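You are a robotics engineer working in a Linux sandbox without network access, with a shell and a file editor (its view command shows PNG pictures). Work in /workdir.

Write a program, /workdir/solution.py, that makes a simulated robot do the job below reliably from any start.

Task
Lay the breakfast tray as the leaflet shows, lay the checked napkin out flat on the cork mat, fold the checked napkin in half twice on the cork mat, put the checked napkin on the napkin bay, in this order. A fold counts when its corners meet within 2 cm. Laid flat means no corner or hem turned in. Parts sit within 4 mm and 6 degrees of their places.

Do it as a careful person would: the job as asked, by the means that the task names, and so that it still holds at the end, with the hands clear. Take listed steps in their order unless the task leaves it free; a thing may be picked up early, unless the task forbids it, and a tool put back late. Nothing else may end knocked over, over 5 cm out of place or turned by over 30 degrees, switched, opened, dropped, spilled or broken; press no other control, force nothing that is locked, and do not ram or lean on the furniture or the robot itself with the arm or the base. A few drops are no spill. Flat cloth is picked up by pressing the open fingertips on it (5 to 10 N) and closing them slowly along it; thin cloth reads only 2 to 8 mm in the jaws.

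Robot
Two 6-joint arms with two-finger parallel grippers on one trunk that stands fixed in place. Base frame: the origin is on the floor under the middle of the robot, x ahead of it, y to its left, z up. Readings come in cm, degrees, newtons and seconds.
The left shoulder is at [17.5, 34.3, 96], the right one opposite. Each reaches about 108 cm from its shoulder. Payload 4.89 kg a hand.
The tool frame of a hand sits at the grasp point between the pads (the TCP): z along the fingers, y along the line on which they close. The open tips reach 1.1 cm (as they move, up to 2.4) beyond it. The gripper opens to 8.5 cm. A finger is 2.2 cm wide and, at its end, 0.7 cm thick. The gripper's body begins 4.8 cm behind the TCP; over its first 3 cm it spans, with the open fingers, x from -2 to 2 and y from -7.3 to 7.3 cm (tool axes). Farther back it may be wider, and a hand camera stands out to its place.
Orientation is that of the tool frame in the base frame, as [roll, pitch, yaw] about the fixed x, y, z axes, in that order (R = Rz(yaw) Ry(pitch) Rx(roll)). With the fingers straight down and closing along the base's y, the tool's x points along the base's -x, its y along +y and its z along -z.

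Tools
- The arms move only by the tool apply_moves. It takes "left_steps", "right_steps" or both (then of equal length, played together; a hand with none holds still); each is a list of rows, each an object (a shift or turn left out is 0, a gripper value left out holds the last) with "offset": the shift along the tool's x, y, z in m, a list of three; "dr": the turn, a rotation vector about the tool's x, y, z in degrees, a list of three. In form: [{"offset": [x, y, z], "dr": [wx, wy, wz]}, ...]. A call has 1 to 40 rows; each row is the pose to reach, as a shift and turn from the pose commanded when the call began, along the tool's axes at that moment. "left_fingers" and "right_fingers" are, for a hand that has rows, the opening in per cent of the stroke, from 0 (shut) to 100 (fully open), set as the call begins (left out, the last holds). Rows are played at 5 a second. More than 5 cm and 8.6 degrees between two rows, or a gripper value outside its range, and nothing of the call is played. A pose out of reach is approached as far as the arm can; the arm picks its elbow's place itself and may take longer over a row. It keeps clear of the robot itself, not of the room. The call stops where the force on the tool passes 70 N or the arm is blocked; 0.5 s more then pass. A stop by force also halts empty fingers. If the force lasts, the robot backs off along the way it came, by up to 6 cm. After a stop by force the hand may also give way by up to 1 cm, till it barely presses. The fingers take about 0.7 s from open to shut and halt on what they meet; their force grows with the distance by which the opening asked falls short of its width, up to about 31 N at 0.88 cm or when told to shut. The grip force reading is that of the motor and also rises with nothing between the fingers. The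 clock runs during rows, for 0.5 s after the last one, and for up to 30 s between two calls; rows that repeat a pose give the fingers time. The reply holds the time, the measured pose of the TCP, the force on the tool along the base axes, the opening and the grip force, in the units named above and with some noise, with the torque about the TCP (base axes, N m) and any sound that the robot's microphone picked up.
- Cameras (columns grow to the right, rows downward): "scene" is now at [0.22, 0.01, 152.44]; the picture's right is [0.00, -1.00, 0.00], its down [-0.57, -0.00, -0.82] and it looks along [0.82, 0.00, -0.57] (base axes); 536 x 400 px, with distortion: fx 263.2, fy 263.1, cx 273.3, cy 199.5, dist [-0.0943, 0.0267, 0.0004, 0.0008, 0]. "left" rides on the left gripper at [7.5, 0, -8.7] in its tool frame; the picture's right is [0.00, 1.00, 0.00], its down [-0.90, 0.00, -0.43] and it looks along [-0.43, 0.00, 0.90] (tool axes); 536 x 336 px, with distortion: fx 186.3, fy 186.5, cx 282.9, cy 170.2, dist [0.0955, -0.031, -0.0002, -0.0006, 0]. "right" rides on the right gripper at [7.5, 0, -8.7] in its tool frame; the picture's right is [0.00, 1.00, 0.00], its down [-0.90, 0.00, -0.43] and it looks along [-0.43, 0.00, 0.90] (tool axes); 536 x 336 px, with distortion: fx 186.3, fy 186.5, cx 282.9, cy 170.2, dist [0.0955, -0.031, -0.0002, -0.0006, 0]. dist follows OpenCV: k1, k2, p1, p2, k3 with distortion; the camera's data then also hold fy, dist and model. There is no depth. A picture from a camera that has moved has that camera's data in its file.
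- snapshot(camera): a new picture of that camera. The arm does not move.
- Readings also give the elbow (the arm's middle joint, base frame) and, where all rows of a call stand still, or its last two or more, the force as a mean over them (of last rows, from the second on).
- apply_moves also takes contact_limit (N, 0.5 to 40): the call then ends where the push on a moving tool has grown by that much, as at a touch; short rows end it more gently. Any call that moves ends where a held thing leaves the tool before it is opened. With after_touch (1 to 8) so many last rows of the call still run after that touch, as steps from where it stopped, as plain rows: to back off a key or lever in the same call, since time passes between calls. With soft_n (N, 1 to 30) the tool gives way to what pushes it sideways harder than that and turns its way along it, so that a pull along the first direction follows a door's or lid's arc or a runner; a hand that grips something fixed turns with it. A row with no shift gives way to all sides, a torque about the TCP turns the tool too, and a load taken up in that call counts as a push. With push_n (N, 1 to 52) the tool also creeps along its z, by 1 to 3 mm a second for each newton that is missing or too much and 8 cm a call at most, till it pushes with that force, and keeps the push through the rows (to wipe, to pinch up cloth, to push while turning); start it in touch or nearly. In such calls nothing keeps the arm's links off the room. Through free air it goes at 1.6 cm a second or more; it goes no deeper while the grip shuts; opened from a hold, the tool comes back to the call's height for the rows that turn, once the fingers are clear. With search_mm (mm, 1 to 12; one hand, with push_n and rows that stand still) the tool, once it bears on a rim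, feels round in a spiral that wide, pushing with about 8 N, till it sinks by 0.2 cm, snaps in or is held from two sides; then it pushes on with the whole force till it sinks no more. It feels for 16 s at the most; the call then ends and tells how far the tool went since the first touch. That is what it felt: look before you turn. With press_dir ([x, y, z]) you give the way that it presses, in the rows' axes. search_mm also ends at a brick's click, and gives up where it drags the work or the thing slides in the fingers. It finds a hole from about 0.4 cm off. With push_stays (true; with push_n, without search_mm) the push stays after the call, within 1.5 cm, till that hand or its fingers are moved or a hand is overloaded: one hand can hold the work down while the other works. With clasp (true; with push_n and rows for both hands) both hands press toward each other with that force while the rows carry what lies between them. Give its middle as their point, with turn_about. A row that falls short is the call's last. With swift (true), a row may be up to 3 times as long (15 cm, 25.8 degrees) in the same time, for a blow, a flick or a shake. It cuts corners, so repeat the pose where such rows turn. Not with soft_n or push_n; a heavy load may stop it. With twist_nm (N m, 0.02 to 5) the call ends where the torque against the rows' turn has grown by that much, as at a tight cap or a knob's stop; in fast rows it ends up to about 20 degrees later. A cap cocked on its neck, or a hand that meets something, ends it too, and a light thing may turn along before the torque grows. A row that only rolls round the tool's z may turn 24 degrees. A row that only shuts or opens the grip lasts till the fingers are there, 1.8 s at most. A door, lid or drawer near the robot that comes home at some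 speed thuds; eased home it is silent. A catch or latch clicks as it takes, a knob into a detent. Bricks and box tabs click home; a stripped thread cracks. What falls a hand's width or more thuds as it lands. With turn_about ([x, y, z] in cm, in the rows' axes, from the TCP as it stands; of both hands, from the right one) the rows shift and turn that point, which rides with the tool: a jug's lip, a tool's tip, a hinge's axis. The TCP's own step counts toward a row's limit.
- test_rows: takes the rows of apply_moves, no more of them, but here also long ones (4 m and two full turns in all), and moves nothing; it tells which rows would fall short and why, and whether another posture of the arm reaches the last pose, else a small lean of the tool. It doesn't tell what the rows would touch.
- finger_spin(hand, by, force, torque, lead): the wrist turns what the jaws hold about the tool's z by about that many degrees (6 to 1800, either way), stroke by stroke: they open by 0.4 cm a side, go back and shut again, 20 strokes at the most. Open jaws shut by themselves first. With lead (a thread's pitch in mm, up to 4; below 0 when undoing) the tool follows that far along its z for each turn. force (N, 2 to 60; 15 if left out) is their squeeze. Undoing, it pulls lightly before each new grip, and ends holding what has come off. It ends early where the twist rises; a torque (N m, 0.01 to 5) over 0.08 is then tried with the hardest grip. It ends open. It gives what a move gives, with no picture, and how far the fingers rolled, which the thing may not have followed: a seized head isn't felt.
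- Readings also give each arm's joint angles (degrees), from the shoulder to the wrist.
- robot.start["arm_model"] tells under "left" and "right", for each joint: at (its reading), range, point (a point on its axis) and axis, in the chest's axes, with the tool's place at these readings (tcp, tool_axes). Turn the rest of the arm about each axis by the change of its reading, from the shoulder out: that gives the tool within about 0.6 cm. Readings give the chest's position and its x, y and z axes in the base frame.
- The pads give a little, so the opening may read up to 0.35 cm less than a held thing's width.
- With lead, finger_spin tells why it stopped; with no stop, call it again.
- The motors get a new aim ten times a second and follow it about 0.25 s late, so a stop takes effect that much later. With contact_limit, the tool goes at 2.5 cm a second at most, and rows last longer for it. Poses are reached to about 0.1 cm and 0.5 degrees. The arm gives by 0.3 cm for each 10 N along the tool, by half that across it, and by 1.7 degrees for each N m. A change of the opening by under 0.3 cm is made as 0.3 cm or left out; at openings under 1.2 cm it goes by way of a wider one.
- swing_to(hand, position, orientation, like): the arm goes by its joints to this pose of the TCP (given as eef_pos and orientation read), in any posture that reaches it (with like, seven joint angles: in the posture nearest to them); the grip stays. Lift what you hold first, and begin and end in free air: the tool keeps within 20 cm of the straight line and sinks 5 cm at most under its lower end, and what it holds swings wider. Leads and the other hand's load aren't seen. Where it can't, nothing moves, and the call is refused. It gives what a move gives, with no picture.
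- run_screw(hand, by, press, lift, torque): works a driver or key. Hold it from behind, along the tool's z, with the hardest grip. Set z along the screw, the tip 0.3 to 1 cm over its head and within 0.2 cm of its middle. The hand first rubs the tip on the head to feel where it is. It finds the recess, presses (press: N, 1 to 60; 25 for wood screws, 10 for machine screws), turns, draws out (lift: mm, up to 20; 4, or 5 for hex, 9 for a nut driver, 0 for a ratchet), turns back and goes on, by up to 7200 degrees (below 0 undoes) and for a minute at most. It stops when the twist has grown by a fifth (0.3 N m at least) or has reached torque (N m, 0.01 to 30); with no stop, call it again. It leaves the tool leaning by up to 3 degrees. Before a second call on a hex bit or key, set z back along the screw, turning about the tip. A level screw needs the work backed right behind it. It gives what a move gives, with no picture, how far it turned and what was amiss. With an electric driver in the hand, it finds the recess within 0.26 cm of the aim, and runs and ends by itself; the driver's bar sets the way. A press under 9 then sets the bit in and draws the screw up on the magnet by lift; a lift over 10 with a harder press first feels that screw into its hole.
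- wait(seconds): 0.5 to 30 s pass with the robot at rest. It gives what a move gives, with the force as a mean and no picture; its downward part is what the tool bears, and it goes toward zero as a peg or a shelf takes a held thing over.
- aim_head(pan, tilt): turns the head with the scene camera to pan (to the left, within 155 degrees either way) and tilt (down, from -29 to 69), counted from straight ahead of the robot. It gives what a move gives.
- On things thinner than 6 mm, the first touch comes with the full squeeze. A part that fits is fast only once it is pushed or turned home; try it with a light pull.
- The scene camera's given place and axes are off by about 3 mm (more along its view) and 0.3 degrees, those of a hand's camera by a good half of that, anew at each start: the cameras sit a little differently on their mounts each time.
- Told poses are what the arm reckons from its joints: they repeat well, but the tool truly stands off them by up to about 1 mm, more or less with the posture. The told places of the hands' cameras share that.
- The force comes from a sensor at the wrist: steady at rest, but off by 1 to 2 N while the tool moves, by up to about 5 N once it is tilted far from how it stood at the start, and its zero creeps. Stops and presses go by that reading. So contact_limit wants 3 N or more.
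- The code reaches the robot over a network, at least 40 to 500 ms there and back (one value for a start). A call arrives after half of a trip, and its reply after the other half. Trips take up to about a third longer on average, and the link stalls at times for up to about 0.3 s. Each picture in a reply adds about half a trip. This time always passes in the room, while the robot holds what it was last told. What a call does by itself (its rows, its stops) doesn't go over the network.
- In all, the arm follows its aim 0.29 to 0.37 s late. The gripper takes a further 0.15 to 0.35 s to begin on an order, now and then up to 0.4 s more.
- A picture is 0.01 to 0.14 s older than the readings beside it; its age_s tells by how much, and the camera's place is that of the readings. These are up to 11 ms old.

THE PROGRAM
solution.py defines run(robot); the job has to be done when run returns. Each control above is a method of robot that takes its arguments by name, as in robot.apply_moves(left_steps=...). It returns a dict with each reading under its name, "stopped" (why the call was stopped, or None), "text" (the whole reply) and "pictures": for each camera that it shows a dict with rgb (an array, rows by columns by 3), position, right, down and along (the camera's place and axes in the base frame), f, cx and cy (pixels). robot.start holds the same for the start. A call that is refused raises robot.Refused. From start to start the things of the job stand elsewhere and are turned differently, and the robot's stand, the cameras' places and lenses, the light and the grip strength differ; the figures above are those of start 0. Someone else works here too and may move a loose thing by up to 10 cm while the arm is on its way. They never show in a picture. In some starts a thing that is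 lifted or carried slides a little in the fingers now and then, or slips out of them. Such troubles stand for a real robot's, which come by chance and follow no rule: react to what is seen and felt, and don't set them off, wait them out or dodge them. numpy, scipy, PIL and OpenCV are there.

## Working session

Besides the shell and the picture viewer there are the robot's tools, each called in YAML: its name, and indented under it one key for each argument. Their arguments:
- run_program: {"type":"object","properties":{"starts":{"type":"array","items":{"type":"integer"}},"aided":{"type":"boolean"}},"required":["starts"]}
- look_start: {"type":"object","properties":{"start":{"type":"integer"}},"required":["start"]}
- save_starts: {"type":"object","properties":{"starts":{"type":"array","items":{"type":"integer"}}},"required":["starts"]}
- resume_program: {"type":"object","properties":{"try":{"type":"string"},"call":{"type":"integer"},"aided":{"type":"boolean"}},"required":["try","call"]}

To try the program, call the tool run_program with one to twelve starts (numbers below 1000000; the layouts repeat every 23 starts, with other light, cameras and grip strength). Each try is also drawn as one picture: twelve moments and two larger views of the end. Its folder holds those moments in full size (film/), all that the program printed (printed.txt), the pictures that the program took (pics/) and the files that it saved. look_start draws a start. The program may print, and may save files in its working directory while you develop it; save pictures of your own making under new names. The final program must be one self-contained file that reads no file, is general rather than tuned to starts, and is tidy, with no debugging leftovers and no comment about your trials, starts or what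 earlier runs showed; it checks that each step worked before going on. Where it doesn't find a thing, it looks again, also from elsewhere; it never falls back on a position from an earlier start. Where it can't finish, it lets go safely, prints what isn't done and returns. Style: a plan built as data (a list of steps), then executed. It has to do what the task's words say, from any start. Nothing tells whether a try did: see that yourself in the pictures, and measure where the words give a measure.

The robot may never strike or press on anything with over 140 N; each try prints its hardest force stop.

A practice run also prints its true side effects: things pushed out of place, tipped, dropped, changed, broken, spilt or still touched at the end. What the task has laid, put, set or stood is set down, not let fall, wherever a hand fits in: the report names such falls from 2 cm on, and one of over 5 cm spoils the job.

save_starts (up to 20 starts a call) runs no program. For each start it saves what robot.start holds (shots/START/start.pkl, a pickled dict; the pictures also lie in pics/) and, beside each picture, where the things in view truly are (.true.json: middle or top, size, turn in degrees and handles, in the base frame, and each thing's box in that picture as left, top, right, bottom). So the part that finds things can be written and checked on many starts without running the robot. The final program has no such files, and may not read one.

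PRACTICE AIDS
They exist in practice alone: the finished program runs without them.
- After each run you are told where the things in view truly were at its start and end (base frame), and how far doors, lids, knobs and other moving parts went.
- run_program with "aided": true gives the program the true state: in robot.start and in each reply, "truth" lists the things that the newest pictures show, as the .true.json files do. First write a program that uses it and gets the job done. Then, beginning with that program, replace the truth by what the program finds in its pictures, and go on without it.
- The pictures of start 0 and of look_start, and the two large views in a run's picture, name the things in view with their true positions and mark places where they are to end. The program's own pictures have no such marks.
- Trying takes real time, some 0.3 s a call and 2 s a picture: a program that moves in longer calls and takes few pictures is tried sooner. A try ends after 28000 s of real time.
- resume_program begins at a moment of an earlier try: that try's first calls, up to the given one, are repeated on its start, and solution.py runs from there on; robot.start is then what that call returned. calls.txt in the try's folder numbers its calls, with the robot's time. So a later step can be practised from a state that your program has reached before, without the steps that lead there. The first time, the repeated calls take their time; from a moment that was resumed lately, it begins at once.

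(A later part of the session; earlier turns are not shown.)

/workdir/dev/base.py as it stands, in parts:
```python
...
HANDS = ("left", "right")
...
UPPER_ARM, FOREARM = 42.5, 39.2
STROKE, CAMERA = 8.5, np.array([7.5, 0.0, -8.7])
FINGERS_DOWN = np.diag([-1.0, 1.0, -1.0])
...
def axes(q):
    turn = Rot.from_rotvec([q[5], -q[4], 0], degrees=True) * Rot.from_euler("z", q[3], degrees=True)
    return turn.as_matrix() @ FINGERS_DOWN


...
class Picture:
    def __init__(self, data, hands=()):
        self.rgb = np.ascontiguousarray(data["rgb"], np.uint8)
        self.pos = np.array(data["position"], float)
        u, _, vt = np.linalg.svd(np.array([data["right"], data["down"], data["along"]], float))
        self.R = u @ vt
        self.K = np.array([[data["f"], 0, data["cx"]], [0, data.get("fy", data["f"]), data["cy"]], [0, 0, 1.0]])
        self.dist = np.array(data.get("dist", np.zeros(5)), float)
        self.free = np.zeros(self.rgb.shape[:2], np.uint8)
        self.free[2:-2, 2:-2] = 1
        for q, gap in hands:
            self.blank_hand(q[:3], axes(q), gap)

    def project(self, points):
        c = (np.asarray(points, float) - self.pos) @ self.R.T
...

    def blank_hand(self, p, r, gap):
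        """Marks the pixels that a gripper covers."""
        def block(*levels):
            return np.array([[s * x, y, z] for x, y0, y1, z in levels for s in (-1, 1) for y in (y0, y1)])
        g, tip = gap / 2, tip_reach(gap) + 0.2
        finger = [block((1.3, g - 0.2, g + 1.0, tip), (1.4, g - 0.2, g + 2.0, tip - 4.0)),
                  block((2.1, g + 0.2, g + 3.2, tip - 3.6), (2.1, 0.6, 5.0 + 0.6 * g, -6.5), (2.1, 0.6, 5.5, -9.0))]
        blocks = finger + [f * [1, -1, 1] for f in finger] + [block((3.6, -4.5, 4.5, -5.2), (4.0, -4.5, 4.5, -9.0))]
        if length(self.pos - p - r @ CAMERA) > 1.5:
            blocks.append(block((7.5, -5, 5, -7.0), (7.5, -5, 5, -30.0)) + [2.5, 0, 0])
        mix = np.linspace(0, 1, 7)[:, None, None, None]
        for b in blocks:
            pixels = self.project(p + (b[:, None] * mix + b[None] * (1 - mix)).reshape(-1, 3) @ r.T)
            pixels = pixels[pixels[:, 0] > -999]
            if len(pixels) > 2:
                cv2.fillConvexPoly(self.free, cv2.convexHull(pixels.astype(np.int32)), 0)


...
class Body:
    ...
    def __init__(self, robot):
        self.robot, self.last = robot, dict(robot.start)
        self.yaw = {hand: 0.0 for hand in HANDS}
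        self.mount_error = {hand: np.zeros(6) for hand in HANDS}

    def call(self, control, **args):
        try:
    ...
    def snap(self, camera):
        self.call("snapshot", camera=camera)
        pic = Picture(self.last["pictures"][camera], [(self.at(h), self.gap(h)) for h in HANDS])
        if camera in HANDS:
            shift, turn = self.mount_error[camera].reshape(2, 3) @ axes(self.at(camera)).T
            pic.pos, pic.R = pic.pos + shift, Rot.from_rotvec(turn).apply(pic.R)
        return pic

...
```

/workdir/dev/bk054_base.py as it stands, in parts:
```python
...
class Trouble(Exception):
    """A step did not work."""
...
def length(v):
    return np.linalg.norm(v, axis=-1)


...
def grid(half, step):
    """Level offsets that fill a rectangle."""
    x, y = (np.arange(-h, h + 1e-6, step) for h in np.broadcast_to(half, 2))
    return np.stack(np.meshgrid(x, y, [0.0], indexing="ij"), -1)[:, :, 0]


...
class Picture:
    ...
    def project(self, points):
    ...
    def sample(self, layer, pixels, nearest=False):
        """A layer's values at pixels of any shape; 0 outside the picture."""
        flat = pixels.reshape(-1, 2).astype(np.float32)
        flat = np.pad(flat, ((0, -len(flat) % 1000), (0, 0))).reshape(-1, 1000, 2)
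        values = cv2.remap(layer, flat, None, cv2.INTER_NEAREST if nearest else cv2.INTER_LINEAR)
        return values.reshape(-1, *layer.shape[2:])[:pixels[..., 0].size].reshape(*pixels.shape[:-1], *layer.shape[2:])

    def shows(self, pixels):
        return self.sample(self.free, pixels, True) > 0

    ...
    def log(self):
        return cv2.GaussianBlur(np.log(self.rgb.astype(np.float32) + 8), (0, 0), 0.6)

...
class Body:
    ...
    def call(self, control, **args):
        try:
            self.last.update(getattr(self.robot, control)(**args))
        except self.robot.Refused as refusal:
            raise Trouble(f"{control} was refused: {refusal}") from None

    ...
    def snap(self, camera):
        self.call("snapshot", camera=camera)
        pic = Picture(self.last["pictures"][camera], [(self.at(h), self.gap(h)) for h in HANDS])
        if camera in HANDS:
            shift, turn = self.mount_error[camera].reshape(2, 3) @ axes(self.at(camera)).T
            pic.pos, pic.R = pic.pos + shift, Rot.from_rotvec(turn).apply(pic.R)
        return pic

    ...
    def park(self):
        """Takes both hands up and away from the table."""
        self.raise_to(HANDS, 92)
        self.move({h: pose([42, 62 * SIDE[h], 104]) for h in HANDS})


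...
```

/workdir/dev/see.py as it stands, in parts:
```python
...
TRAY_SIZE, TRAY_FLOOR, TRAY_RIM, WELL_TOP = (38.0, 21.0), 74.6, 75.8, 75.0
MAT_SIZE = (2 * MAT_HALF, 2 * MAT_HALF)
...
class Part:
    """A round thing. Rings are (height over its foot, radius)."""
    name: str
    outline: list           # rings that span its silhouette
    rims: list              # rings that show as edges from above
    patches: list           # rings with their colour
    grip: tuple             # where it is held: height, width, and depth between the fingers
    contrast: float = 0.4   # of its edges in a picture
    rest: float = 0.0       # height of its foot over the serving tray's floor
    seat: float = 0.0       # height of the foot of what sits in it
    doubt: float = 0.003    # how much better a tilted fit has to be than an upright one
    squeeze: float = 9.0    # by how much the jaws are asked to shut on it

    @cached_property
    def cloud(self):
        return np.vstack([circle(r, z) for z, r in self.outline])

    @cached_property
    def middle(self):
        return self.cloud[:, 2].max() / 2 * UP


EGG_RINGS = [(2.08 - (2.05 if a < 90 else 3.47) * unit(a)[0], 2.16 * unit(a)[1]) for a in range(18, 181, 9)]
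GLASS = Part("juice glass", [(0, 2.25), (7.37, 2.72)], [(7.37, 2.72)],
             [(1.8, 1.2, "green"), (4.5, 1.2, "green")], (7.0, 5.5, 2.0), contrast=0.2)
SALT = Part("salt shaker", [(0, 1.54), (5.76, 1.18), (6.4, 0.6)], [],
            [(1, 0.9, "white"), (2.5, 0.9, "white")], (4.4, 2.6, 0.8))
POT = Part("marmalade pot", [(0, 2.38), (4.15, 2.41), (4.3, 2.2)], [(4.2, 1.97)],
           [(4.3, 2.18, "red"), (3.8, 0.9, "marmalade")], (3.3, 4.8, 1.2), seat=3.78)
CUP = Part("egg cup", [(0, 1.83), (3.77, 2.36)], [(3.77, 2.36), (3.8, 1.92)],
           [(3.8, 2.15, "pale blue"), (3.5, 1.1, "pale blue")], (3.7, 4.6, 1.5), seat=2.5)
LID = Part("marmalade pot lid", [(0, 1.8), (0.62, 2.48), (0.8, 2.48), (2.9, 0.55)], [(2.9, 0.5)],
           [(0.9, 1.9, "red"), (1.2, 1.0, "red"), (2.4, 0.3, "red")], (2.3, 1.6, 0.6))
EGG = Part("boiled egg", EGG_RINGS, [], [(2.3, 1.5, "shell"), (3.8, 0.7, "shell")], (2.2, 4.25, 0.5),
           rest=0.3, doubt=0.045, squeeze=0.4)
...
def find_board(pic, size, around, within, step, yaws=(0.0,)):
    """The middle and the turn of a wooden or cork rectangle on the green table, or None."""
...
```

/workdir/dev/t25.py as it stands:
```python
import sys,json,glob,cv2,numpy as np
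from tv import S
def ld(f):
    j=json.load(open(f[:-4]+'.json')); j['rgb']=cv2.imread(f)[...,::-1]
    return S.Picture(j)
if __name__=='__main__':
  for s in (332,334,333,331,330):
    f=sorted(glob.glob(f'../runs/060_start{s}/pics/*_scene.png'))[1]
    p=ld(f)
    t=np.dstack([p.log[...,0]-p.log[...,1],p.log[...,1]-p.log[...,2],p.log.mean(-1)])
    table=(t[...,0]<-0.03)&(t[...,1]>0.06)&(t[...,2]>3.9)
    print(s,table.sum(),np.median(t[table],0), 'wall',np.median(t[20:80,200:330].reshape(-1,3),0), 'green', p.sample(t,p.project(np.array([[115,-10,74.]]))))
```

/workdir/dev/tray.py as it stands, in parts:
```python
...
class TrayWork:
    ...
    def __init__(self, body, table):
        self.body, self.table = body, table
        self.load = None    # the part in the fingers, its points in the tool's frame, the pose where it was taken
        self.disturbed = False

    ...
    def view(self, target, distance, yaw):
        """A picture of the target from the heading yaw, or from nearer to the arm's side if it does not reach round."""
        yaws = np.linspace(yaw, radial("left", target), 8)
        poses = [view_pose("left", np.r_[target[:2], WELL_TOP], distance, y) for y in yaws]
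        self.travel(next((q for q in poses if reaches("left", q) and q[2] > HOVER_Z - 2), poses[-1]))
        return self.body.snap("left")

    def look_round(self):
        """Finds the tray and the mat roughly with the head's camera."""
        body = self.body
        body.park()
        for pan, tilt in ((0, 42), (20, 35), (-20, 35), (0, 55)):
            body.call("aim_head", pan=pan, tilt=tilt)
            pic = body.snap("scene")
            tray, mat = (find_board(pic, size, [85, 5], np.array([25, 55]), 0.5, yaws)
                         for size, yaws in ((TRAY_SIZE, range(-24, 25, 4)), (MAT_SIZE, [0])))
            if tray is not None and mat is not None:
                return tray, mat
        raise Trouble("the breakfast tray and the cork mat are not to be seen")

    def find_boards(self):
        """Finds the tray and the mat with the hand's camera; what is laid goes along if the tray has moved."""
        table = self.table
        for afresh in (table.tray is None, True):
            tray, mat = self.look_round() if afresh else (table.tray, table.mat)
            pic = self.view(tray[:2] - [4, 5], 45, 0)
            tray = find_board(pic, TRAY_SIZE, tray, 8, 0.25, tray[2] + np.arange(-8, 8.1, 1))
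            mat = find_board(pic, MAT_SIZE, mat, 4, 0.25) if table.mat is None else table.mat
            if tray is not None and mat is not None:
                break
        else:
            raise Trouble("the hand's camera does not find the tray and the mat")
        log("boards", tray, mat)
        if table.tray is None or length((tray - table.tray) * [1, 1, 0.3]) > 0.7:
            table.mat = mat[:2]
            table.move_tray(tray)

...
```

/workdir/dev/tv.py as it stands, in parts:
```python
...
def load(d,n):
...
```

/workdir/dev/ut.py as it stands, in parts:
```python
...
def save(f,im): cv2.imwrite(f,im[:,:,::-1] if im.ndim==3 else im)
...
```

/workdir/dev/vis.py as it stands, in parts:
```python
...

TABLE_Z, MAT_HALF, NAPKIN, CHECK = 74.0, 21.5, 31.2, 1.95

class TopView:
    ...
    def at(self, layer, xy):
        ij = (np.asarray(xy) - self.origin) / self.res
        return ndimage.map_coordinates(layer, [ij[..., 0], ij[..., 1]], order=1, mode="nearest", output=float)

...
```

```bash
cd /workdir/dev; cat > t26.py <<'E'
import glob,numpy as np,re,collections
from t25 import ld,S
from multiprocessing import Pool
def raw(p): return np.dstack([p.log[...,0]-p.log[...,1],p.log[...,1]-p.log[...,2],p.log.mean(-1)])
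def old(p,t):
    table=(t[...,0]<-0.03)&(t[...,1]>0.06)&(t[...,2]>3.9)&(p.free>0)
    return np.median(t[table],0) if table.sum()>300 else np.float32([-0.15,0.22,4.7])
def new(p,t):
    px=p.project(np.array([92,20,74.])+S.grid((30,70),0.5))
    c=p.sample(t,px)[p.shows(px)]
    ref=np.float32([-0.15,0.22,4.7])
    for w in (0.15,0.1,0.07):
        near=(S.length(c[:,:2]-ref[:2])<w)&(c[:,2]>3.9)
        if near.sum()>40: ref=np.median(c[near],0)
    return ref,near.sum()
def job(f):
    p=ld(f); t=raw(p)
    return f,old(p,t),*new(p,t)
if __name__=='__main__':
    seen={}
    for d in sorted(glob.glob('../runs/*')): seen[d.split('start')[1]]=d
    fs=[d+'/pics/000_scene.png' for d in seen.values()]
    fs=[f for f in fs if glob.glob(f)]
    R=Pool(8).map(job,fs)
    A=np.array([r[2] for r in R]); print(len(A),A.mean(0),A.std(0),A.min(0),A.max(0))
    for f,o,n,k in R:
        if np.abs(o-n)[:2].max()>0.015: print(f,o.round(3),n.round(3),k)
    fs=[]
    for s,d in seen.items():
        fs+=sorted(glob.glob(d+'/pics/*_left.png'))[1:40]
    R=Pool(8).map(job,fs)
    by=collections.defaultdict(list)
    for f,o,n,k in R: by[f.split('/')[2]].append((f,o,n,k))
    for d,l in by.items():
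        O=np.array([x[1] for x in l]);N=np.array([x[2] for x in l]); m=np.median(N,0)
        print(d,len(l),m.round(2),'old dev',np.abs(O-m).max(0).round(2),'new dev',np.abs(N-m).max(0).round(2),min(x[3] for x in l))
E
nproc; time python3 t26.py
```

```text
2
118 [-0.13961494  0.22390029  4.7237177 ] [0.0339759  0.03134953 0.11180688] [-0.23049352  0.14072227  4.219479  ] [0.02171848 0.29246545 5.002327  ]
../runs/050_start274/pics/000_scene.png [-0.15  0.22  4.7 ] [-0.162  0.203  4.219] 23
../runs/053_start306/pics/000_scene.png [-0.044  0.071  4.883] [0.022 0.181 4.747] 428
../runs/060_start332/pics/000_scene.png [-0.046  0.098  5.   ] [-0.23   0.19   4.716] 9867
../runs/060_start334/pics/000_scene.png [-0.036  0.075  5.105] [-0.218  0.168  4.879] 10226
047_start1 10 [-0.17  0.17  4.74] old dev [0.02 0.02 0.09] new dev [0.03 0.04 0.1 ] 463
048_start0 37 [-0.16  0.2   4.66] old dev [0.01 0.04 0.33] new dev [0.02 0.01 0.23] 1072
047_start2 10 [-0.15  0.24  4.78] old dev [0.02 0.02 0.1 ] new dev [0.04 0.04 0.08] 438
047_start3 11 [-0.14  0.24  4.87] old dev [0.02 0.01 0.11] new dev [0.03 0.03 0.14] 375
041_start4 15 [-0.13  0.23  4.69] old dev [0.02 0.02 0.2 ] new dev [0.05 0.03 0.35] 124
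047_start5 9 [-0.15  0.25  4.82] old dev [0.02 0.02 0.1 ] new dev [0.03 0.03 0.14] 382
041_start10 11 [-0.14  0.24  4.62] old dev [0.01 0.02 0.21] new dev [0.04 0.01 0.24] 253
032_start11 10 [-0.14  0.23  4.72] old dev [0.01 0.03 0.19] new dev [0.01 0.03 0.2 ] 271
008_start12 6 [-0.13  0.27  4.72] old dev [0.01 0.01 0.13] new dev [0.   0.01 0.14] 2159
047_start13 1 [-0.12  0.24  4.52] old dev [0.   0.01 0.03] new dev [0. 0. 0.] 1998
047_start6 16 [-0.15  0.23  4.71] old dev [0.02 0.02 0.22] new dev [0.03 0.04 0.17] 429
047_start7 9 [-0.11  0.27  4.74] old dev [0.02 0.01 0.13] new dev [0.03 0.03 0.13] 325
041_start8 15 [-0.14  0.23  4.84] old dev [0.09 0.05 0.17] new dev [0.2  0.03 0.24] 233
032_start9 8 [-0.13  0.21  4.84] old dev [0.01 0.01 0.11] new dev [0.02 0.03 0.11] 387
047_start15 10 [-0.15  0.19  4.84] old dev [0.02 0.02 0.09] new dev [0.03 0.04 0.14] 522
048_start18 39 [-0.14  0.22  4.76] old dev [0.01 0.01 0.18] new dev [0.02 0.01 0.23] 1352
048_start26 37 [-0.11  0.28  4.75] old dev [0.01 0.02 0.34] new dev [0.03 0.01 0.21] 1327
022_start33 26 [-0.16  0.21  4.68] old dev [0.01 0.01 0.18] new dev [0.02 0.01 0.17] 1209
022_start58 27 [-0.16  0.21  4.52] old dev [0.01 0.01 0.15] new dev [0.02 0.01 0.21] 1162
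047_start19 15 [-0.15  0.17  4.99] old dev [0.04 0.03 0.15] new dev [0.17 0.03 0.16] 438
047_start21 10 [-0.13  0.23  4.87] old dev [0.02 0.02 0.09] new dev [0.03 0.04 0.14] 425
048_start100 39 [-0.12  0.26  4.75] old dev [0.01 0.02 0.15] new dev [0.02 0.02 0.24] 976
048_start101 39 [-0.2   0.17  4.62] old dev [0.01 0.01 0.16] new dev [0.01 0.01 0.17] 1283
048_start102 39 [-0.12  0.26  4.69] old dev [0.01 0.01 0.17] new dev [0.03 0.01 0.17] 1833
048_start103 39 [-0.17  0.22  4.78] old dev [0.01 0.   0.17] new dev [0.02 0.01 0.17] 1844
048_start104 39 [-0.11  0.23  4.87] old dev [0.01 0.01 0.21] new dev [0.02 0.01 0.15] 998
048_start105 34 [-0.13  0.21  4.56] old dev [0.02 0.02 0.43] new dev [0.02 0.02 0.44] 171
048_start106 36 [-0.15  0.23  4.6 ] old dev [0.01 0.01 0.14] new dev [0.01 0.01 0.15] 1191
048_start107 32 [-0.12  0.24  4.57] old dev [0.02 0.02 0.16] new dev [0.02 0.01 0.19] 792
048_start29 26 [-0.14  0.24  4.62] old dev [0.01 0.01 0.13] new dev [0.02 0.01 0.14] 1453
049_start230 39 [-0.09  0.26  4.84] old dev [0.03 0.02 0.25] new dev [0.13 0.03 0.26] 448
049_start231 39 [-0.11  0.21  4.87] old dev [0.02 0.02 0.14] new dev [0.03 0.03 0.2 ] 411
049_start232 39 [-0.11  0.25  4.35] old dev [0.04 0.02 0.22] new dev [0.16 0.02 0.24] 330
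049_start233 39 [-0.13  0.27  4.67] old dev [0.01 0.01 0.13] new dev [0.03 0.02 0.21] 1282
049_start234 39 [-0.13  0.24  4.61] old dev [0.02 0.03 0.17] new dev [0.02 0.03 0.2 ] 437
049_start235 39 [-0.18  0.18  4.73] old dev [0.01 0.02 0.17] new dev [0.02 0.02 0.14] 1025
049_start236 39 [-0.15  0.23  4.8 ] old dev [0.02 0.04 0.15] new dev [0.03 0.04 0.18] 304
049_start237 39 [-0.09  0.24  4.69] old dev [0.01 0.02 0.17] new dev [0.02 0.02 0.21] 1262
049_start243 39 [-0.14  0.24  4.85] old dev [0.06 0.02 0.18] new dev [0.13 0.04 0.27] 476
049_start245 39 [-0.13  0.22  4.77] old dev [0.02 0.01 0.19] new dev [0.03 0.03 0.18] 457
049_start248 39 [-0.17  0.21  4.69] old dev [0.02 0.03 0.4 ] new dev [0.02 0.02 0.32] 545
049_start249 39 [-0.13  0.21  4.81] old dev [0.01 0.02 0.22] new dev [0.02 0.02 0.21] 1354
050_start259 39 [-0.1   0.24  4.71] old dev [0.02 0.01 0.16] new dev [0.02 0.02 0.18] 1135
050_start261 39 [-0.11  0.25  4.7 ] old dev [0.04 0.02 0.21] new dev [0.14 0.04 0.28] 362
050_start262 39 [-0.14  0.19  4.66] old dev [0.01 0.01 0.14] new dev [0.02 0.01 0.12] 1511
050_start263 39 [-0.1   0.22  4.85] old dev [0.02 0.03 0.17] new dev [0.01 0.02 0.23] 893
050_start264 39 [-0.15  0.2   4.95] old dev [0.05 0.02 0.24] new dev [0.19 0.03 0.22] 313
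050_start265 39 [-0.19  0.19  4.82] old dev [0.02 0.03 0.14] new dev [0.02 0.03 0.19] 413
050_start267 39 [-0.11  0.2   4.71] old dev [0.01 0.03 0.19] new dev [0.01 0.03 0.26] 369
050_start268 39 [-0.16  0.19  4.84] old dev [0.04 0.04 0.19] new dev [0.18 0.03 0.2 ] 441
050_start269 39 [-0.12  0.21  4.89] old dev [0.05 0.03 0.16] new dev [0.18 0.06 0.23] 397
050_start271 39 [-0.11  0.18  4.65] old dev [0.01 0.01 0.22] new dev [0.01 0.01 0.19] 1024
050_start274 39 [-0.23  0.17  4.59] old dev [0.18 0.09 0.32] new dev [0.16 0.05 0.22] 597
050_start275 39 [-0.12  0.29  4.81] old dev [0.04 0.02 0.2 ] new dev [0.17 0.03 0.22] 372
051_start276 15 [-0.09  0.26  4.8 ] old dev [0.01 0.03 0.16] new dev [0.03 0.03 0.2 ] 366
051_start277 14 [-0.16  0.22  4.71] old dev [0.02 0.03 0.14] new dev [0.03 0.03 0.17] 371
051_start278 16 [-0.11  0.25  4.69] old dev [0.01 0.02 0.14] new dev [0.01 0.02 0.16] 581
051_start279 15 [-0.17  0.25  4.73] old dev [0.02 0.02 0.17] new dev [0.03 0.03 0.18] 366
051_start280 15 [-0.14  0.23  4.93] old dev [0.03 0.03 0.2 ] new dev [0.04 0.05 0.2 ] 296
051_start281 14 [-0.08  0.24  4.93] old dev [0.01 0.03 0.19] new dev [0.02 0.03 0.15] 327
051_start282 18 [-0.17  0.21  4.8 ] old dev [0.02 0.02 0.23] new dev [0.01 0.03 0.2 ] 266
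051_start283 15 [-0.15  0.19  4.84] old dev [0.02 0.03 0.14] new dev [0.03 0.03 0.18] 350
051_start284 18 [-0.19  0.22  4.74] old dev [0.02 0.02 0.15] new dev [0.03 0.03 0.16] 390
051_start285 14 [-0.15  0.25  4.93] old dev [0.02 0.03 0.16] new dev [0.03 0.05 0.16] 398
051_start286 16 [-0.18  0.21  4.67] old dev [0.02 0.01 0.15] new dev [0.04 0.04 0.16] 300
051_start287 20 [-0.15  0.16  4.88] old dev [0.02 0.02 0.11] new dev [0.04 0.03 0.15] 387
052_start288 39 [-0.1   0.23  4.72] old dev [0.01 0.01 0.23] new dev [0.02 0.01 0.2 ] 1047
052_start289 39 [-0.14  0.24  4.74] old dev [0.02 0.01 0.15] new dev [0.04 0.02 0.21] 385
052_start290 39 [-0.16  0.2   4.61] old dev [0.02 0.03 0.19] new dev [0.03 0.04 0.24] 276
052_start291 39 [-0.19  0.16  4.79] old dev [0.02 0.02 0.18] new dev [0.03 0.03 0.19] 211
052_start292 39 [-0.14  0.25  4.68] old dev [0.05 0.02 0.26] new dev [0.2  0.03 0.38] 394
052_start293 39 [-0.11  0.27  4.87] old dev [0.01 0.02 0.21] new dev [0.01 0.03 0.17] 221
052_start294 39 [-0.13  0.33  4.7 ] old dev [0.05 0.02 0.36] new dev [0.18 0.03 0.3 ] 364
052_start295 39 [-0.15  0.24  4.68] old dev [0.01 0.02 0.15] new dev [0.02 0.01 0.21] 1049
052_start296 39 [-0.2   0.2   4.61] old dev [0.16 0.12 0.43] new dev [0.21 0.03 0.36] 636
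052_start297 39 [-0.16  0.18  4.84] old dev [0.02 0.03 0.19] new dev [0.02 0.03 0.19] 408
052_start298 39 [-0.21  0.18  4.67] old dev [0.01 0.01 0.14] new dev [0.01 0.01 0.13] 1130
052_start299 39 [-0.15  0.21  4.83] old dev [0.06 0.02 0.22] new dev [0.2  0.03 0.24] 403
053_start300 13 [-0.1   0.23  4.85] old dev [0.02 0.03 0.15] new dev [0.03 0.04 0.19] 281
053_start301 18 [-0.09  0.2   5.11] old dev [0.01 0.03 0.21] new dev [0.04 0.03 0.23] 325
053_start302 17 [-0.12  0.19  4.92] old dev [0.01 0.02 0.17] new dev [0.03 0.03 0.17] 407
053_start303 16 [-0.17  0.14  5.09] old dev [0.03 0.02 0.12] new dev [0.14 0.03 0.22] 418
053_start304 17 [-0.1   0.25  4.98] old dev [0.01 0.02 0.39] new dev [0.01 0.03 0.34] 419
053_start305 16 [-0.09  0.25  4.94] old dev [0.02 0.03 0.24] new dev [0.02 0.03 0.2 ] 274
053_start306 18 [-0.08  0.25  4.94] old dev [0.01 0.03 0.2 ] new dev [0.02 0.03 0.21] 340
053_start307 15 [-0.13  0.26  4.79] old dev [0.01 0.03 0.22] new dev [0.02 0.04 0.25] 326
053_start308 19 [-0.11  0.24  4.96] old dev [0.01 0.02 0.23] new dev [0.01 0.03 0.25] 364
053_start309 19 [-0.12  0.22  4.71] old dev [0.01 0.03 0.16] new dev [0.01 0.03 0.18] 404
053_start314 16 [-0.14  0.22  4.91] old dev [0.02 0.03 0.16] new dev [0.02 0.03 0.22] 385
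053_start317 18 [-0.14  0.15  4.91] old dev [0.01 0.02 0.19] new dev [0.01 0.03 0.19] 366
054_start1000 39 [-0.16  0.22  4.72] old dev [0.02 0.01 0.23] new dev [0.03 0.03 0.22] 323
054_start1001 39 [-0.1   0.3   4.64] old dev [0.02 0.02 0.17] new dev [0.03 0.03 0.27] 426
060_start1002 28 [-0.17  0.21  4.59] old dev [0.08 0.04 0.26] new dev [0.22 0.04 0.27] 284
057_start1003 39 [-0.15  0.22  4.76] old dev [0.02 0.02 0.42] new dev [0.11 0.04 0.34] 725
054_start1004 39 [-0.17  0.17  4.67] old dev [0.02 0.02 0.22] new dev [0.03 0.03 0.23] 485
054_start1005 39 [-0.15  0.23  4.74] old dev [0.02 0.02 0.2 ] new dev [0.04 0.01 0.22] 695
054_start1006 39 [-0.17  0.18  4.72] old dev [0.01 0.01 0.21] new dev [0.02 0.01 0.21] 1360
054_start1007 39 [-0.16  0.21  4.85] old dev [0.03 0.02 0.2 ] new dev [0.04 0.03 0.23] 447
054_start1008 39 [-0.08  0.29  4.85] old dev [0.02 0.04 0.3 ] new dev [0.03 0.04 0.27] 697
054_start1009 39 [-0.05  0.29  4.85] old dev [0.02 0.01 0.18] new dev [0.03 0.04 0.2 ] 424
060_start1010 25 [-0.12  0.19  4.93] old dev [0.03 0.03 0.21] new dev [0.13 0.04 0.17] 397
054_start1011 39 [-0.1   0.25  4.72] old dev [0.02 0.02 0.22] new dev [0.03 0.03 0.2 ] 322
058_start318 34 [-0.09  0.22  4.82] old dev [0.03 0.03 0.17] new dev [0.15 0.06 0.2 ] 339
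060_start319 27 [-0.09  0.25  4.72] old dev [0.03 0.04 0.39] new dev [0.13 0.03 0.36] 320
060_start320 23 [-0.12  0.25  4.72] old dev [0.04 0.03 0.18] new dev [0.16 0.04 0.23] 321
058_start321 39 [-0.11  0.24  4.9 ] old dev [0.03 0.04 0.31] new dev [0.17 0.07 0.26] 373
060_start322 25 [-0.15  0.23  4.78] old dev [0.06 0.04 0.3 ] new dev [0.18 0.04 0.26] 454
058_start323 36 [-0.1   0.24  4.79] old dev [0.03 0.03 0.19] new dev [0.16 0.04 0.2 ] 450
058_start324 39 [-0.16  0.21  4.63] old dev [0.06 0.04 0.27] new dev [0.17 0.04 0.28] 503
060_start325 27 [-0.12  0.24  4.79] old dev [0.04 0.03 0.16] new dev [0.15 0.03 0.18] 366
060_start326 20 [-0.11  0.22  5.02] old dev [0.01 0.03 0.16] new dev [0.02 0.03 0.18] 392
058_start327 38 [-0.15  0.18  4.6 ] old dev [0.06 0.04 0.17] new dev [0.18 0.06 0.25] 356
058_start328 39 [-0.1   0.2   4.91] old dev [0.03 0.04 0.24] new dev [0.14 0.04 0.23] 231
058_start329 37 [-0.13  0.21  4.8 ] old dev [0.04 0.03 0.23] new dev [0.17 0.05 0.22] 341
060_start330 25 [-0.16  0.2   4.78] old dev [0.06 0.03 0.22] new dev [0.17 0.03 0.27] 424
060_start331 24 [-0.13  0.19  4.89] old dev [0.04 0.03 0.19] new dev [0.2  0.06 0.22] 399
060_start333 25 [-0.13  0.2   4.87] old dev [0.04 0.03 0.2 ] new dev [0.15 0.03 0.19] 329
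real	0m57.632s
user	1m46.362s
sys	0m4.356s
```

```bash
cd /workdir/dev; python3 -c "
from PIL import Image
import glob
fs=['../runs/050_start274/pics/000_scene.png','../runs/053_start306/pics/000_scene.png',sorted(glob.glob('../runs/050_start274/pics/*_left.png'))[1],sorted(glob.glob('../runs/050_start274/pics/*_scene.png'))[1],sorted(glob.glob('../runs/053_start306/pics/*_scene.png'))[-1],sorted(glob.glob('../runs/052_start296/pics/*_left.png'))[1]]
W=Image.new('RGB',(536*3,800))
for i,f in enumerate(fs): W.paste(Image.open(f),((i%3)*536,(i//3)*400)); print(f)
W.save('/tmp/a.png')"; grep -n "tint" *.py | grep -v "^bk\|_old\|^t[0-9]\|^e[0-9]\|final054"
```

```text
../runs/050_start274/pics/000_scene.png
../runs/053_start306/pics/000_scene.png
../runs/050_start274/pics/005_left.png
../runs/050_start274/pics/003_scene.png
../runs/053_start306/pics/003_scene.png
../runs/052_start296/pics/005_left.png
base.py:169:    def tint(self):
base.py:171:        tint = np.dstack([self.log[..., 0] - self.log[..., 1], self.log[..., 1] - self.log[..., 2], self.log.mean(-1)])
base.py:172:        table = (tint[..., 0] < -0.03) & (tint[..., 1] > 0.06) & (tint[..., 2] > 3.9) & (self.free > 0)
base.py:173:        return tint - (np.median(tint[table], 0) if table.sum() > 300 else np.float32([-0.15, 0.22, 4.7]))
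see.py:13:# Ranges of redness, yellowness and brightness (see Picture.tint).
see.py:103:        red, yellow, _ = np.moveaxis(pic.sample(pic.tint, pixels), -1, 0)
see.py:135:    tint = pic.sample(pic.tint, pixels)
see.py:136:    match = ramp(np.maximum(low - tint, tint - high).max(-1), 0.06, 0.0) * pic.shows(pixels)
```

View /tmp/a.png

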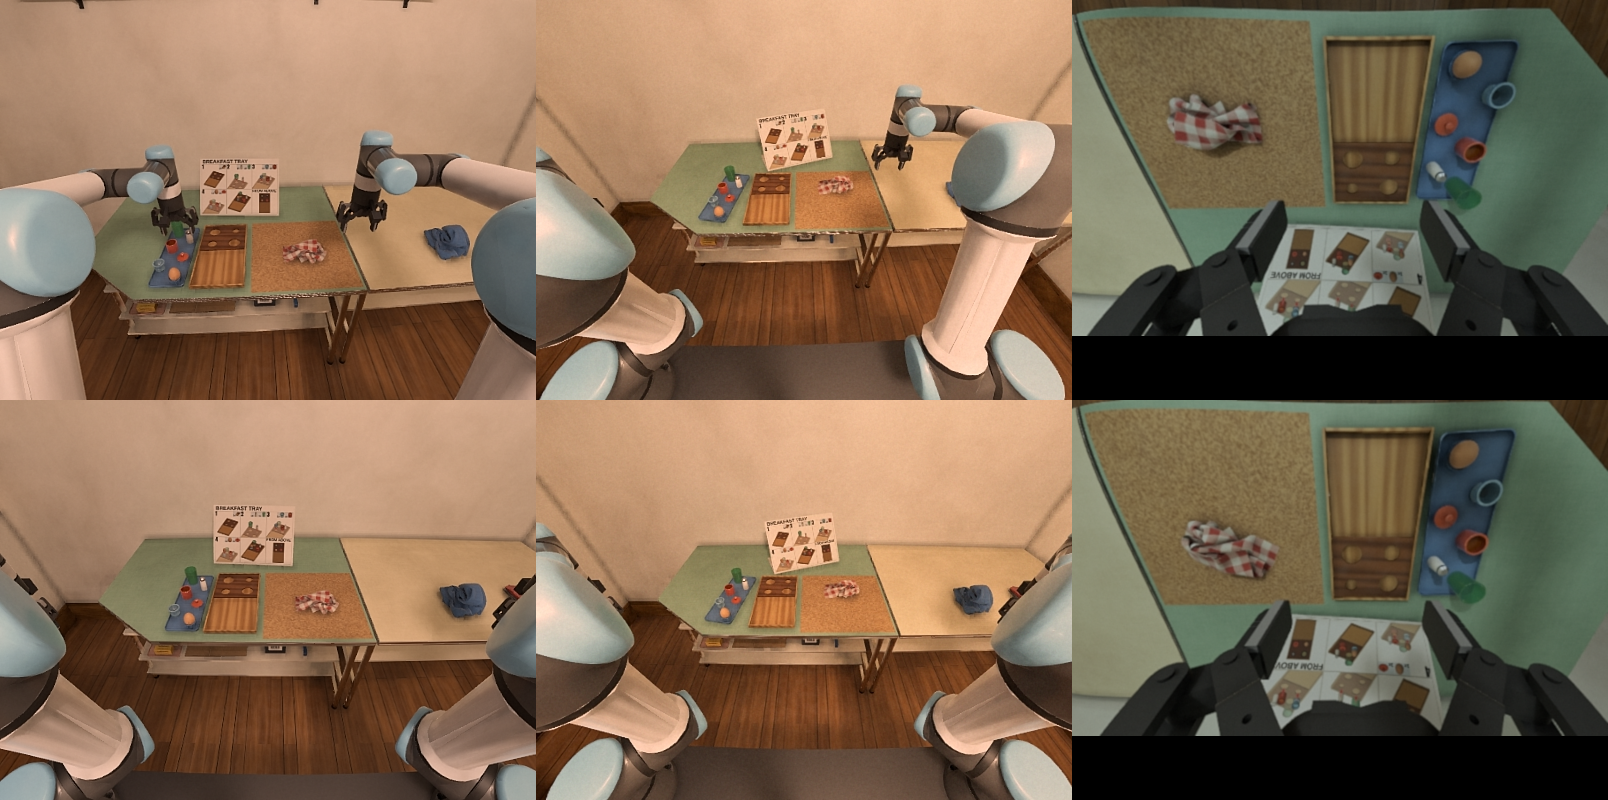

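```bash
cd /workdir/dev; cp base.py bk060_base.py; python3 - <<'E'
s=open('base.py').read()
a=s.index('    @cached_property\n    def tint(self):'); b=s.index('    def blank_hand')
s=s[:a]+'''    @cached_property
    def colours(self):
        """Redness, yellowness and brightness."""
        return np.dstack([self.log[..., 0] - self.log[..., 1], self.log[..., 1] - self.log[..., 2], self.log.mean(-1)])

    def table_colour(self):
        """The colour of the green top in a view of the whole table: the least red there that isn't blue or dark."""
        pixels = self.project([90, 20, TABLE_Z] + grid((28, 65), 0.5))
        colours = self.sample(self.colours, pixels)[self.shows(pixels)]
        if len(colours) < 1000:
            return None
        colours = colours[(colours[:, 1:] > np.median(colours[:, 1:], 0) - [0.28, 0.6]).all(1)]
        return np.median(colours[colours[:, 0] < np.percentile(colours[:, 0], 8) + 0.07], 0)

    @cached_property
    def tint(self):
        """The colours, counted from that of the table top."""
        table = (np.abs(self.colours - self.green) < [0.08, 0.1, 0.8]).all(-1) & (self.free > 0)
        return self.colours - (np.median(self.colours[table], 0) if table.sum() > 300 else self.green)

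'''+s[b:]
s=s.replace('''        self.free[2:-2, 2:-2] = 1
        for q, gap in hands:
            self.blank_hand(q[:3], axes(q), gap)
''','''        self.free[2:-2, 2:-2] = 1
        for q, gap in hands:
            self.blank_hand(q[:3], axes(q), gap)
        self.green = self.table_colour() if green is None else green
''').replace("def __init__(self, data, hands=()):","def __init__(self, data, hands=(), green=None):")
s=s.replace('''        if len(colours) < 1000:
            return None
''','''        if len(colours) < 500:
            return np.float32([-0.15, 0.22, 4.7])
''')
s=s.replace('''        self.mount_error = {hand: np.zeros(6) for hand in HANDS}
''','''        self.mount_error = {hand: np.zeros(6) for hand in HANDS}
        self.green = {}     # the table's colour, by camera
''')
s=s.replace('''[(self.at(h), self.gap(h)) for h in HANDS])
''','''[(self.at(h), self.gap(h)) for h in HANDS],
                      self.green.get(camera))
''')
s=s.replace('''STROKE, CAMERA = 8.5''','''TABLE_Z = 74.0
STROKE, CAMERA = 8.5''')
open('base.py','w').write(s)
s=open('vis.py').read()
s=s.replace("TABLE_Z, MAT_HALF, NAPKIN, CHECK = 74.0, 21.5, 31.2, 1.95","MAT_HALF, NAPKIN, CHECK = 21.5, 31.2, 1.95")
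open('vis.py','w').write(s)
s=open('tray.py').read()
s=s.replace('''            tray, mat = self.look_round() if afresh else (table.tray, table.mat)
            pic = self.view(tray[:2] - [4, 5], 45, 0)
''','''            tray, mat = self.look_round() if afresh else (table.tray, table.mat)
            pic = self.view(tray[:2] - [4, 5], 45, 0)
''').replace('''        log("boards", tray, mat)
''','''        log("boards", tray, mat)
        self.body.green["left"] = pic.green
''')
open('tray.py','w').write(s)
E
python3 fin.py
cat > t26.py <<'E'
import glob,numpy as np,re,collections,json,cv2
from t25 import ld,S
from multiprocessing import Pool
def job(f):
    p=ld(f)
    px=p.project(np.array([85,5,74.])+S.grid((20,65),0.5))
    tray,mat=(S.find_board(p,size,[85,5],np.array([25,55]),0.5,yaws) for size,yaws in ((S.TRAY_SIZE,range(-8,9,4)),(S.MAT_SIZE,[0])))
    return f,p.green,tray,mat
if __name__=='__main__':
    seen={}
    for d in sorted(glob.glob('../runs/*')):
        l=sorted(glob.glob(d+'/pics/*_scene.png'))
        if len(l)>1: seen[d.split('start')[1]]=l[1]
    R=Pool(2).map(job,list(seen.values()))
    A=np.array([r[1] for r in R]); print(len(A),A.mean(0),A.std(0),A.min(0),A.max(0))
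    for f,g,t,m in R:
        if t is None or m is None or np.abs(g-A.mean(0))[:2].max()>0.07 or S.length(t[:2]-m[:2]-[0,34.5])>1.5: print(f,g.round(2),t,m)
E
time python3 t26.py; grep -n "score > 1.5" see.py
```

```text
unused ['_']
undefined []
1802 lines; over 120: 0 over 130: 0
114 [-0.14057586  0.22268593  4.758348  ] [0.03957295 0.03361833 0.10203578] [-0.23247474  0.1375201   4.53521   ] [0.06570275 0.35179523 5.0951853 ]
../runs/032_start1/pics/001_scene.png [-0.22  0.14  4.71] [86. 23.  0.] [ 85.5 -12.    0. ]
../runs/032_start2/pics/001_scene.png [-0.16  0.23  4.73] [86.  28.5  0. ] [84.5 -6.5  0. ]
../runs/048_start100/pics/003_scene.png [-0.15  0.22  4.79] [86.5 23.   0. ] [ 85. -12.   0.]
../runs/049_start230/pics/003_scene.png [-0.17  0.2   4.75] [87. 28.  0.] [85.5 -7.   0. ]
../runs/050_start261/pics/003_scene.png [-0.16  0.24  4.75] [86.  23.5  0. ] [ 84.5 -11.5   0. ]
../runs/050_start264/pics/003_scene.png [-0.16  0.2   4.79] [87.5 23.   0. ] [ 86. -12.   0.]
../runs/050_start271/pics/003_scene.png [-0.2   0.15  4.54] [86.  38.5  0. ] [86.  3.  0.]
../runs/050_start274/pics/003_scene.png [0.03 0.29 4.78] [86.  17.5  0. ] [ 85. -17.   0.]
../runs/051_start287/pics/003_scene.png [-0.2   0.14  4.9 ] [86.  22.5  0. ] [ 85.5 -12.    0. ]
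../runs/053_start306/pics/003_scene.png [0.07 0.35 4.88] [85.5 17.5  0. ] [ 85. -17.   0.]
../runs/053_start307/pics/003_scene.png [-0.13  0.28  5.1 ] [88.  23.5  0. ] [ 86.  -11.5   0. ]
../runs/053_start308/pics/003_scene.png [-0.13  0.23  4.98] [87.  28.5  0. ] [85.5 -6.5  0. ]
../runs/053_start314/pics/003_scene.png [-0.03  0.29  4.64] [90. 23.  0.] [ 89.5 -11.5   0. ]
../runs/053_start317/pics/003_scene.png [-0.16  0.15  4.89] [85.5 38.5  0. ] [85.5  3.   0. ]
../runs/060_start1002/pics/003_scene.png [-0.11  0.25  4.75] [86. 33.  0.] [84.5 -2.   0. ]
../runs/054_start1006/pics/003_scene.png [-0.14  0.24  4.79] [86.5 28.5  0. ] [85.  -6.5  0. ]
../runs/054_start1007/pics/003_scene.png [-0.18  0.17  4.81] [86. 39.  0.] [84.5  4.   0. ]
../runs/054_start1009/pics/003_scene.png [-0.17  0.21  4.71] [86.5 29.   0. ] [85. -6.  0.]
../runs/058_start328/pics/003_scene.png [-0.1   0.22  4.96] [91.5 23.   0. ] [ 90. -12.   0.]
../runs/060_start332/pics/003_scene.png [-0.23  0.19  4.71] [85.5 27.5  0. ] [85.5 -7.   0. ]
../runs/060_start334/pics/003_scene.png [-0.22  0.17  4.88] [86.5 23.   0. ] [ 86. -12.   0.]
109:    return np.r_[middle, yaw] if score > 1.5 else None
real	0m10.674s
user	0m17.720s
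sys	0m1.275s
```

```bash
cd /workdir/dev; python3 - <<'E'
s=open('tray.py').read()
a=s.index('    def look_round(self):'); b=s.index('    def find_boards')
s=s[:a]+'''    def overviews(self):
        """Pictures of the whole table, first by the head's camera, then by the hand's."""
        self.body.park()
        for pan, tilt in ((0, 42), (20, 35), (-20, 35), (0, 55)):
            self.body.call("aim_head", pan=pan, tilt=tilt)
            yield self.body.snap("scene")
        for y in (20, 0, 40):
            yield self.view([80, y], 52, 0)

    def look_round(self):
        """Finds the tray and the mat roughly."""
        for pic in self.overviews():
            tray, mat = (find_board(pic, size, [85, 5], np.array([25, 55]), 0.5, yaws)
                         for size, yaws in ((TRAY_SIZE, range(-24, 25, 4)), (MAT_SIZE, [0])))
            if tray is not None and mat is not None:
                return tray, mat
        raise Trouble("the breakfast tray and the cork mat are not to be seen")

'''+s[b:]
open('tray.py','w').write(s)
E
python3 fin.py
cat > t27.py <<'E'
import glob,numpy as np,re,collections,json,cv2
from tv import S
from multiprocessing import Pool
def ld(f,green=None):
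    j=json.load(open(f[:-4]+'.json')); j['rgb']=cv2.imread(f)[...,::-1]
    pic=S.Picture(j,(),green)
    C=np.array([[0,1,0],[-0.902,0,-0.431],[-0.431,0,0.902]])
    r=pic.R.T@C; p=pic.pos-r@S.CAMERA
    pic.blank_hand(p,r,8.5)
    if green is None: pic.green=pic.table_colour()
    return pic
def old(p):
    t=p.colours
    table=(t[...,0]<-0.03)&(t[...,1]>0.06)&(t[...,2]>3.9)&(p.free>0)
    return np.median(t[table],0) if table.sum()>300 else np.float32([-0.15,0.22,4.7])
def job(d):
    l=sorted(glob.glob(d+'/pics/*_left.png'))[1:]
    p=ld(l[0])
    tray,mat=(S.find_board(p,size,[85,5],np.array([25,55]),0.5,yaws) for size,yaws in ((S.TRAY_SIZE,range(-8,9,4)),(S.MAT_SIZE,[0])))
    O=[];N=[]
    for f in l[:18]:
        q=ld(f,p.green)
        O.append(old(q)); N.append((q.colours-q.tint)[0,0])
    return d,p.green,tray,mat,np.array(O),np.array(N)
if __name__=='__main__':
    seen={}
    for d in sorted(glob.glob('../runs/*')):
        if int(d.split('/')[-1][:3])>=48 and len(glob.glob(d+'/pics/*_left.png'))>3 and glob.glob(d+'/pics/003_scene.png'): seen[d.split('start')[1]]=d
    R=Pool(2).map(job,list(seen.values()))
    for d,g,t,m,O,N in R:
        bad=t is None or m is None or S.length(t[:2]-m[:2]-[0,34.5])>1
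        dev=np.abs(O-N).max(0)
        if bad or dev[:2].max()>0.02 or dev[2]>0.1: print(d,g.round(2),t,m,'old-new',dev.round(2),'new-g',np.abs(N-g).max(0).round(2))
    print(len(R))
E
time python3 t27.py
```

```text
unused ['_']
undefined []
1807 lines; over 120: 0 over 130: 0
../runs/050_start263 [-0.11  0.22  4.86] [85. 27.  0.] [85.  -7.5  0. ] old-new [0.01 0.01 0.14] new-g [0.01 0.01 0.15]
../runs/053_start303 [-0.21  0.16  4.93] [85. 23.  0.] [ 85. -12.   0.] old-new [0.14 0.03 0.16] new-g [0.02 0.03 0.18]
../runs/058_start327 [-0.16  0.18  4.59] [85.  27.5  0. ] [85. -7.  0.] old-new [0.04 0.   0.06] new-g [0.05 0.03 0.18]
99
real	0m51.444s
user	1m17.932s
sys	0m4.506s
```

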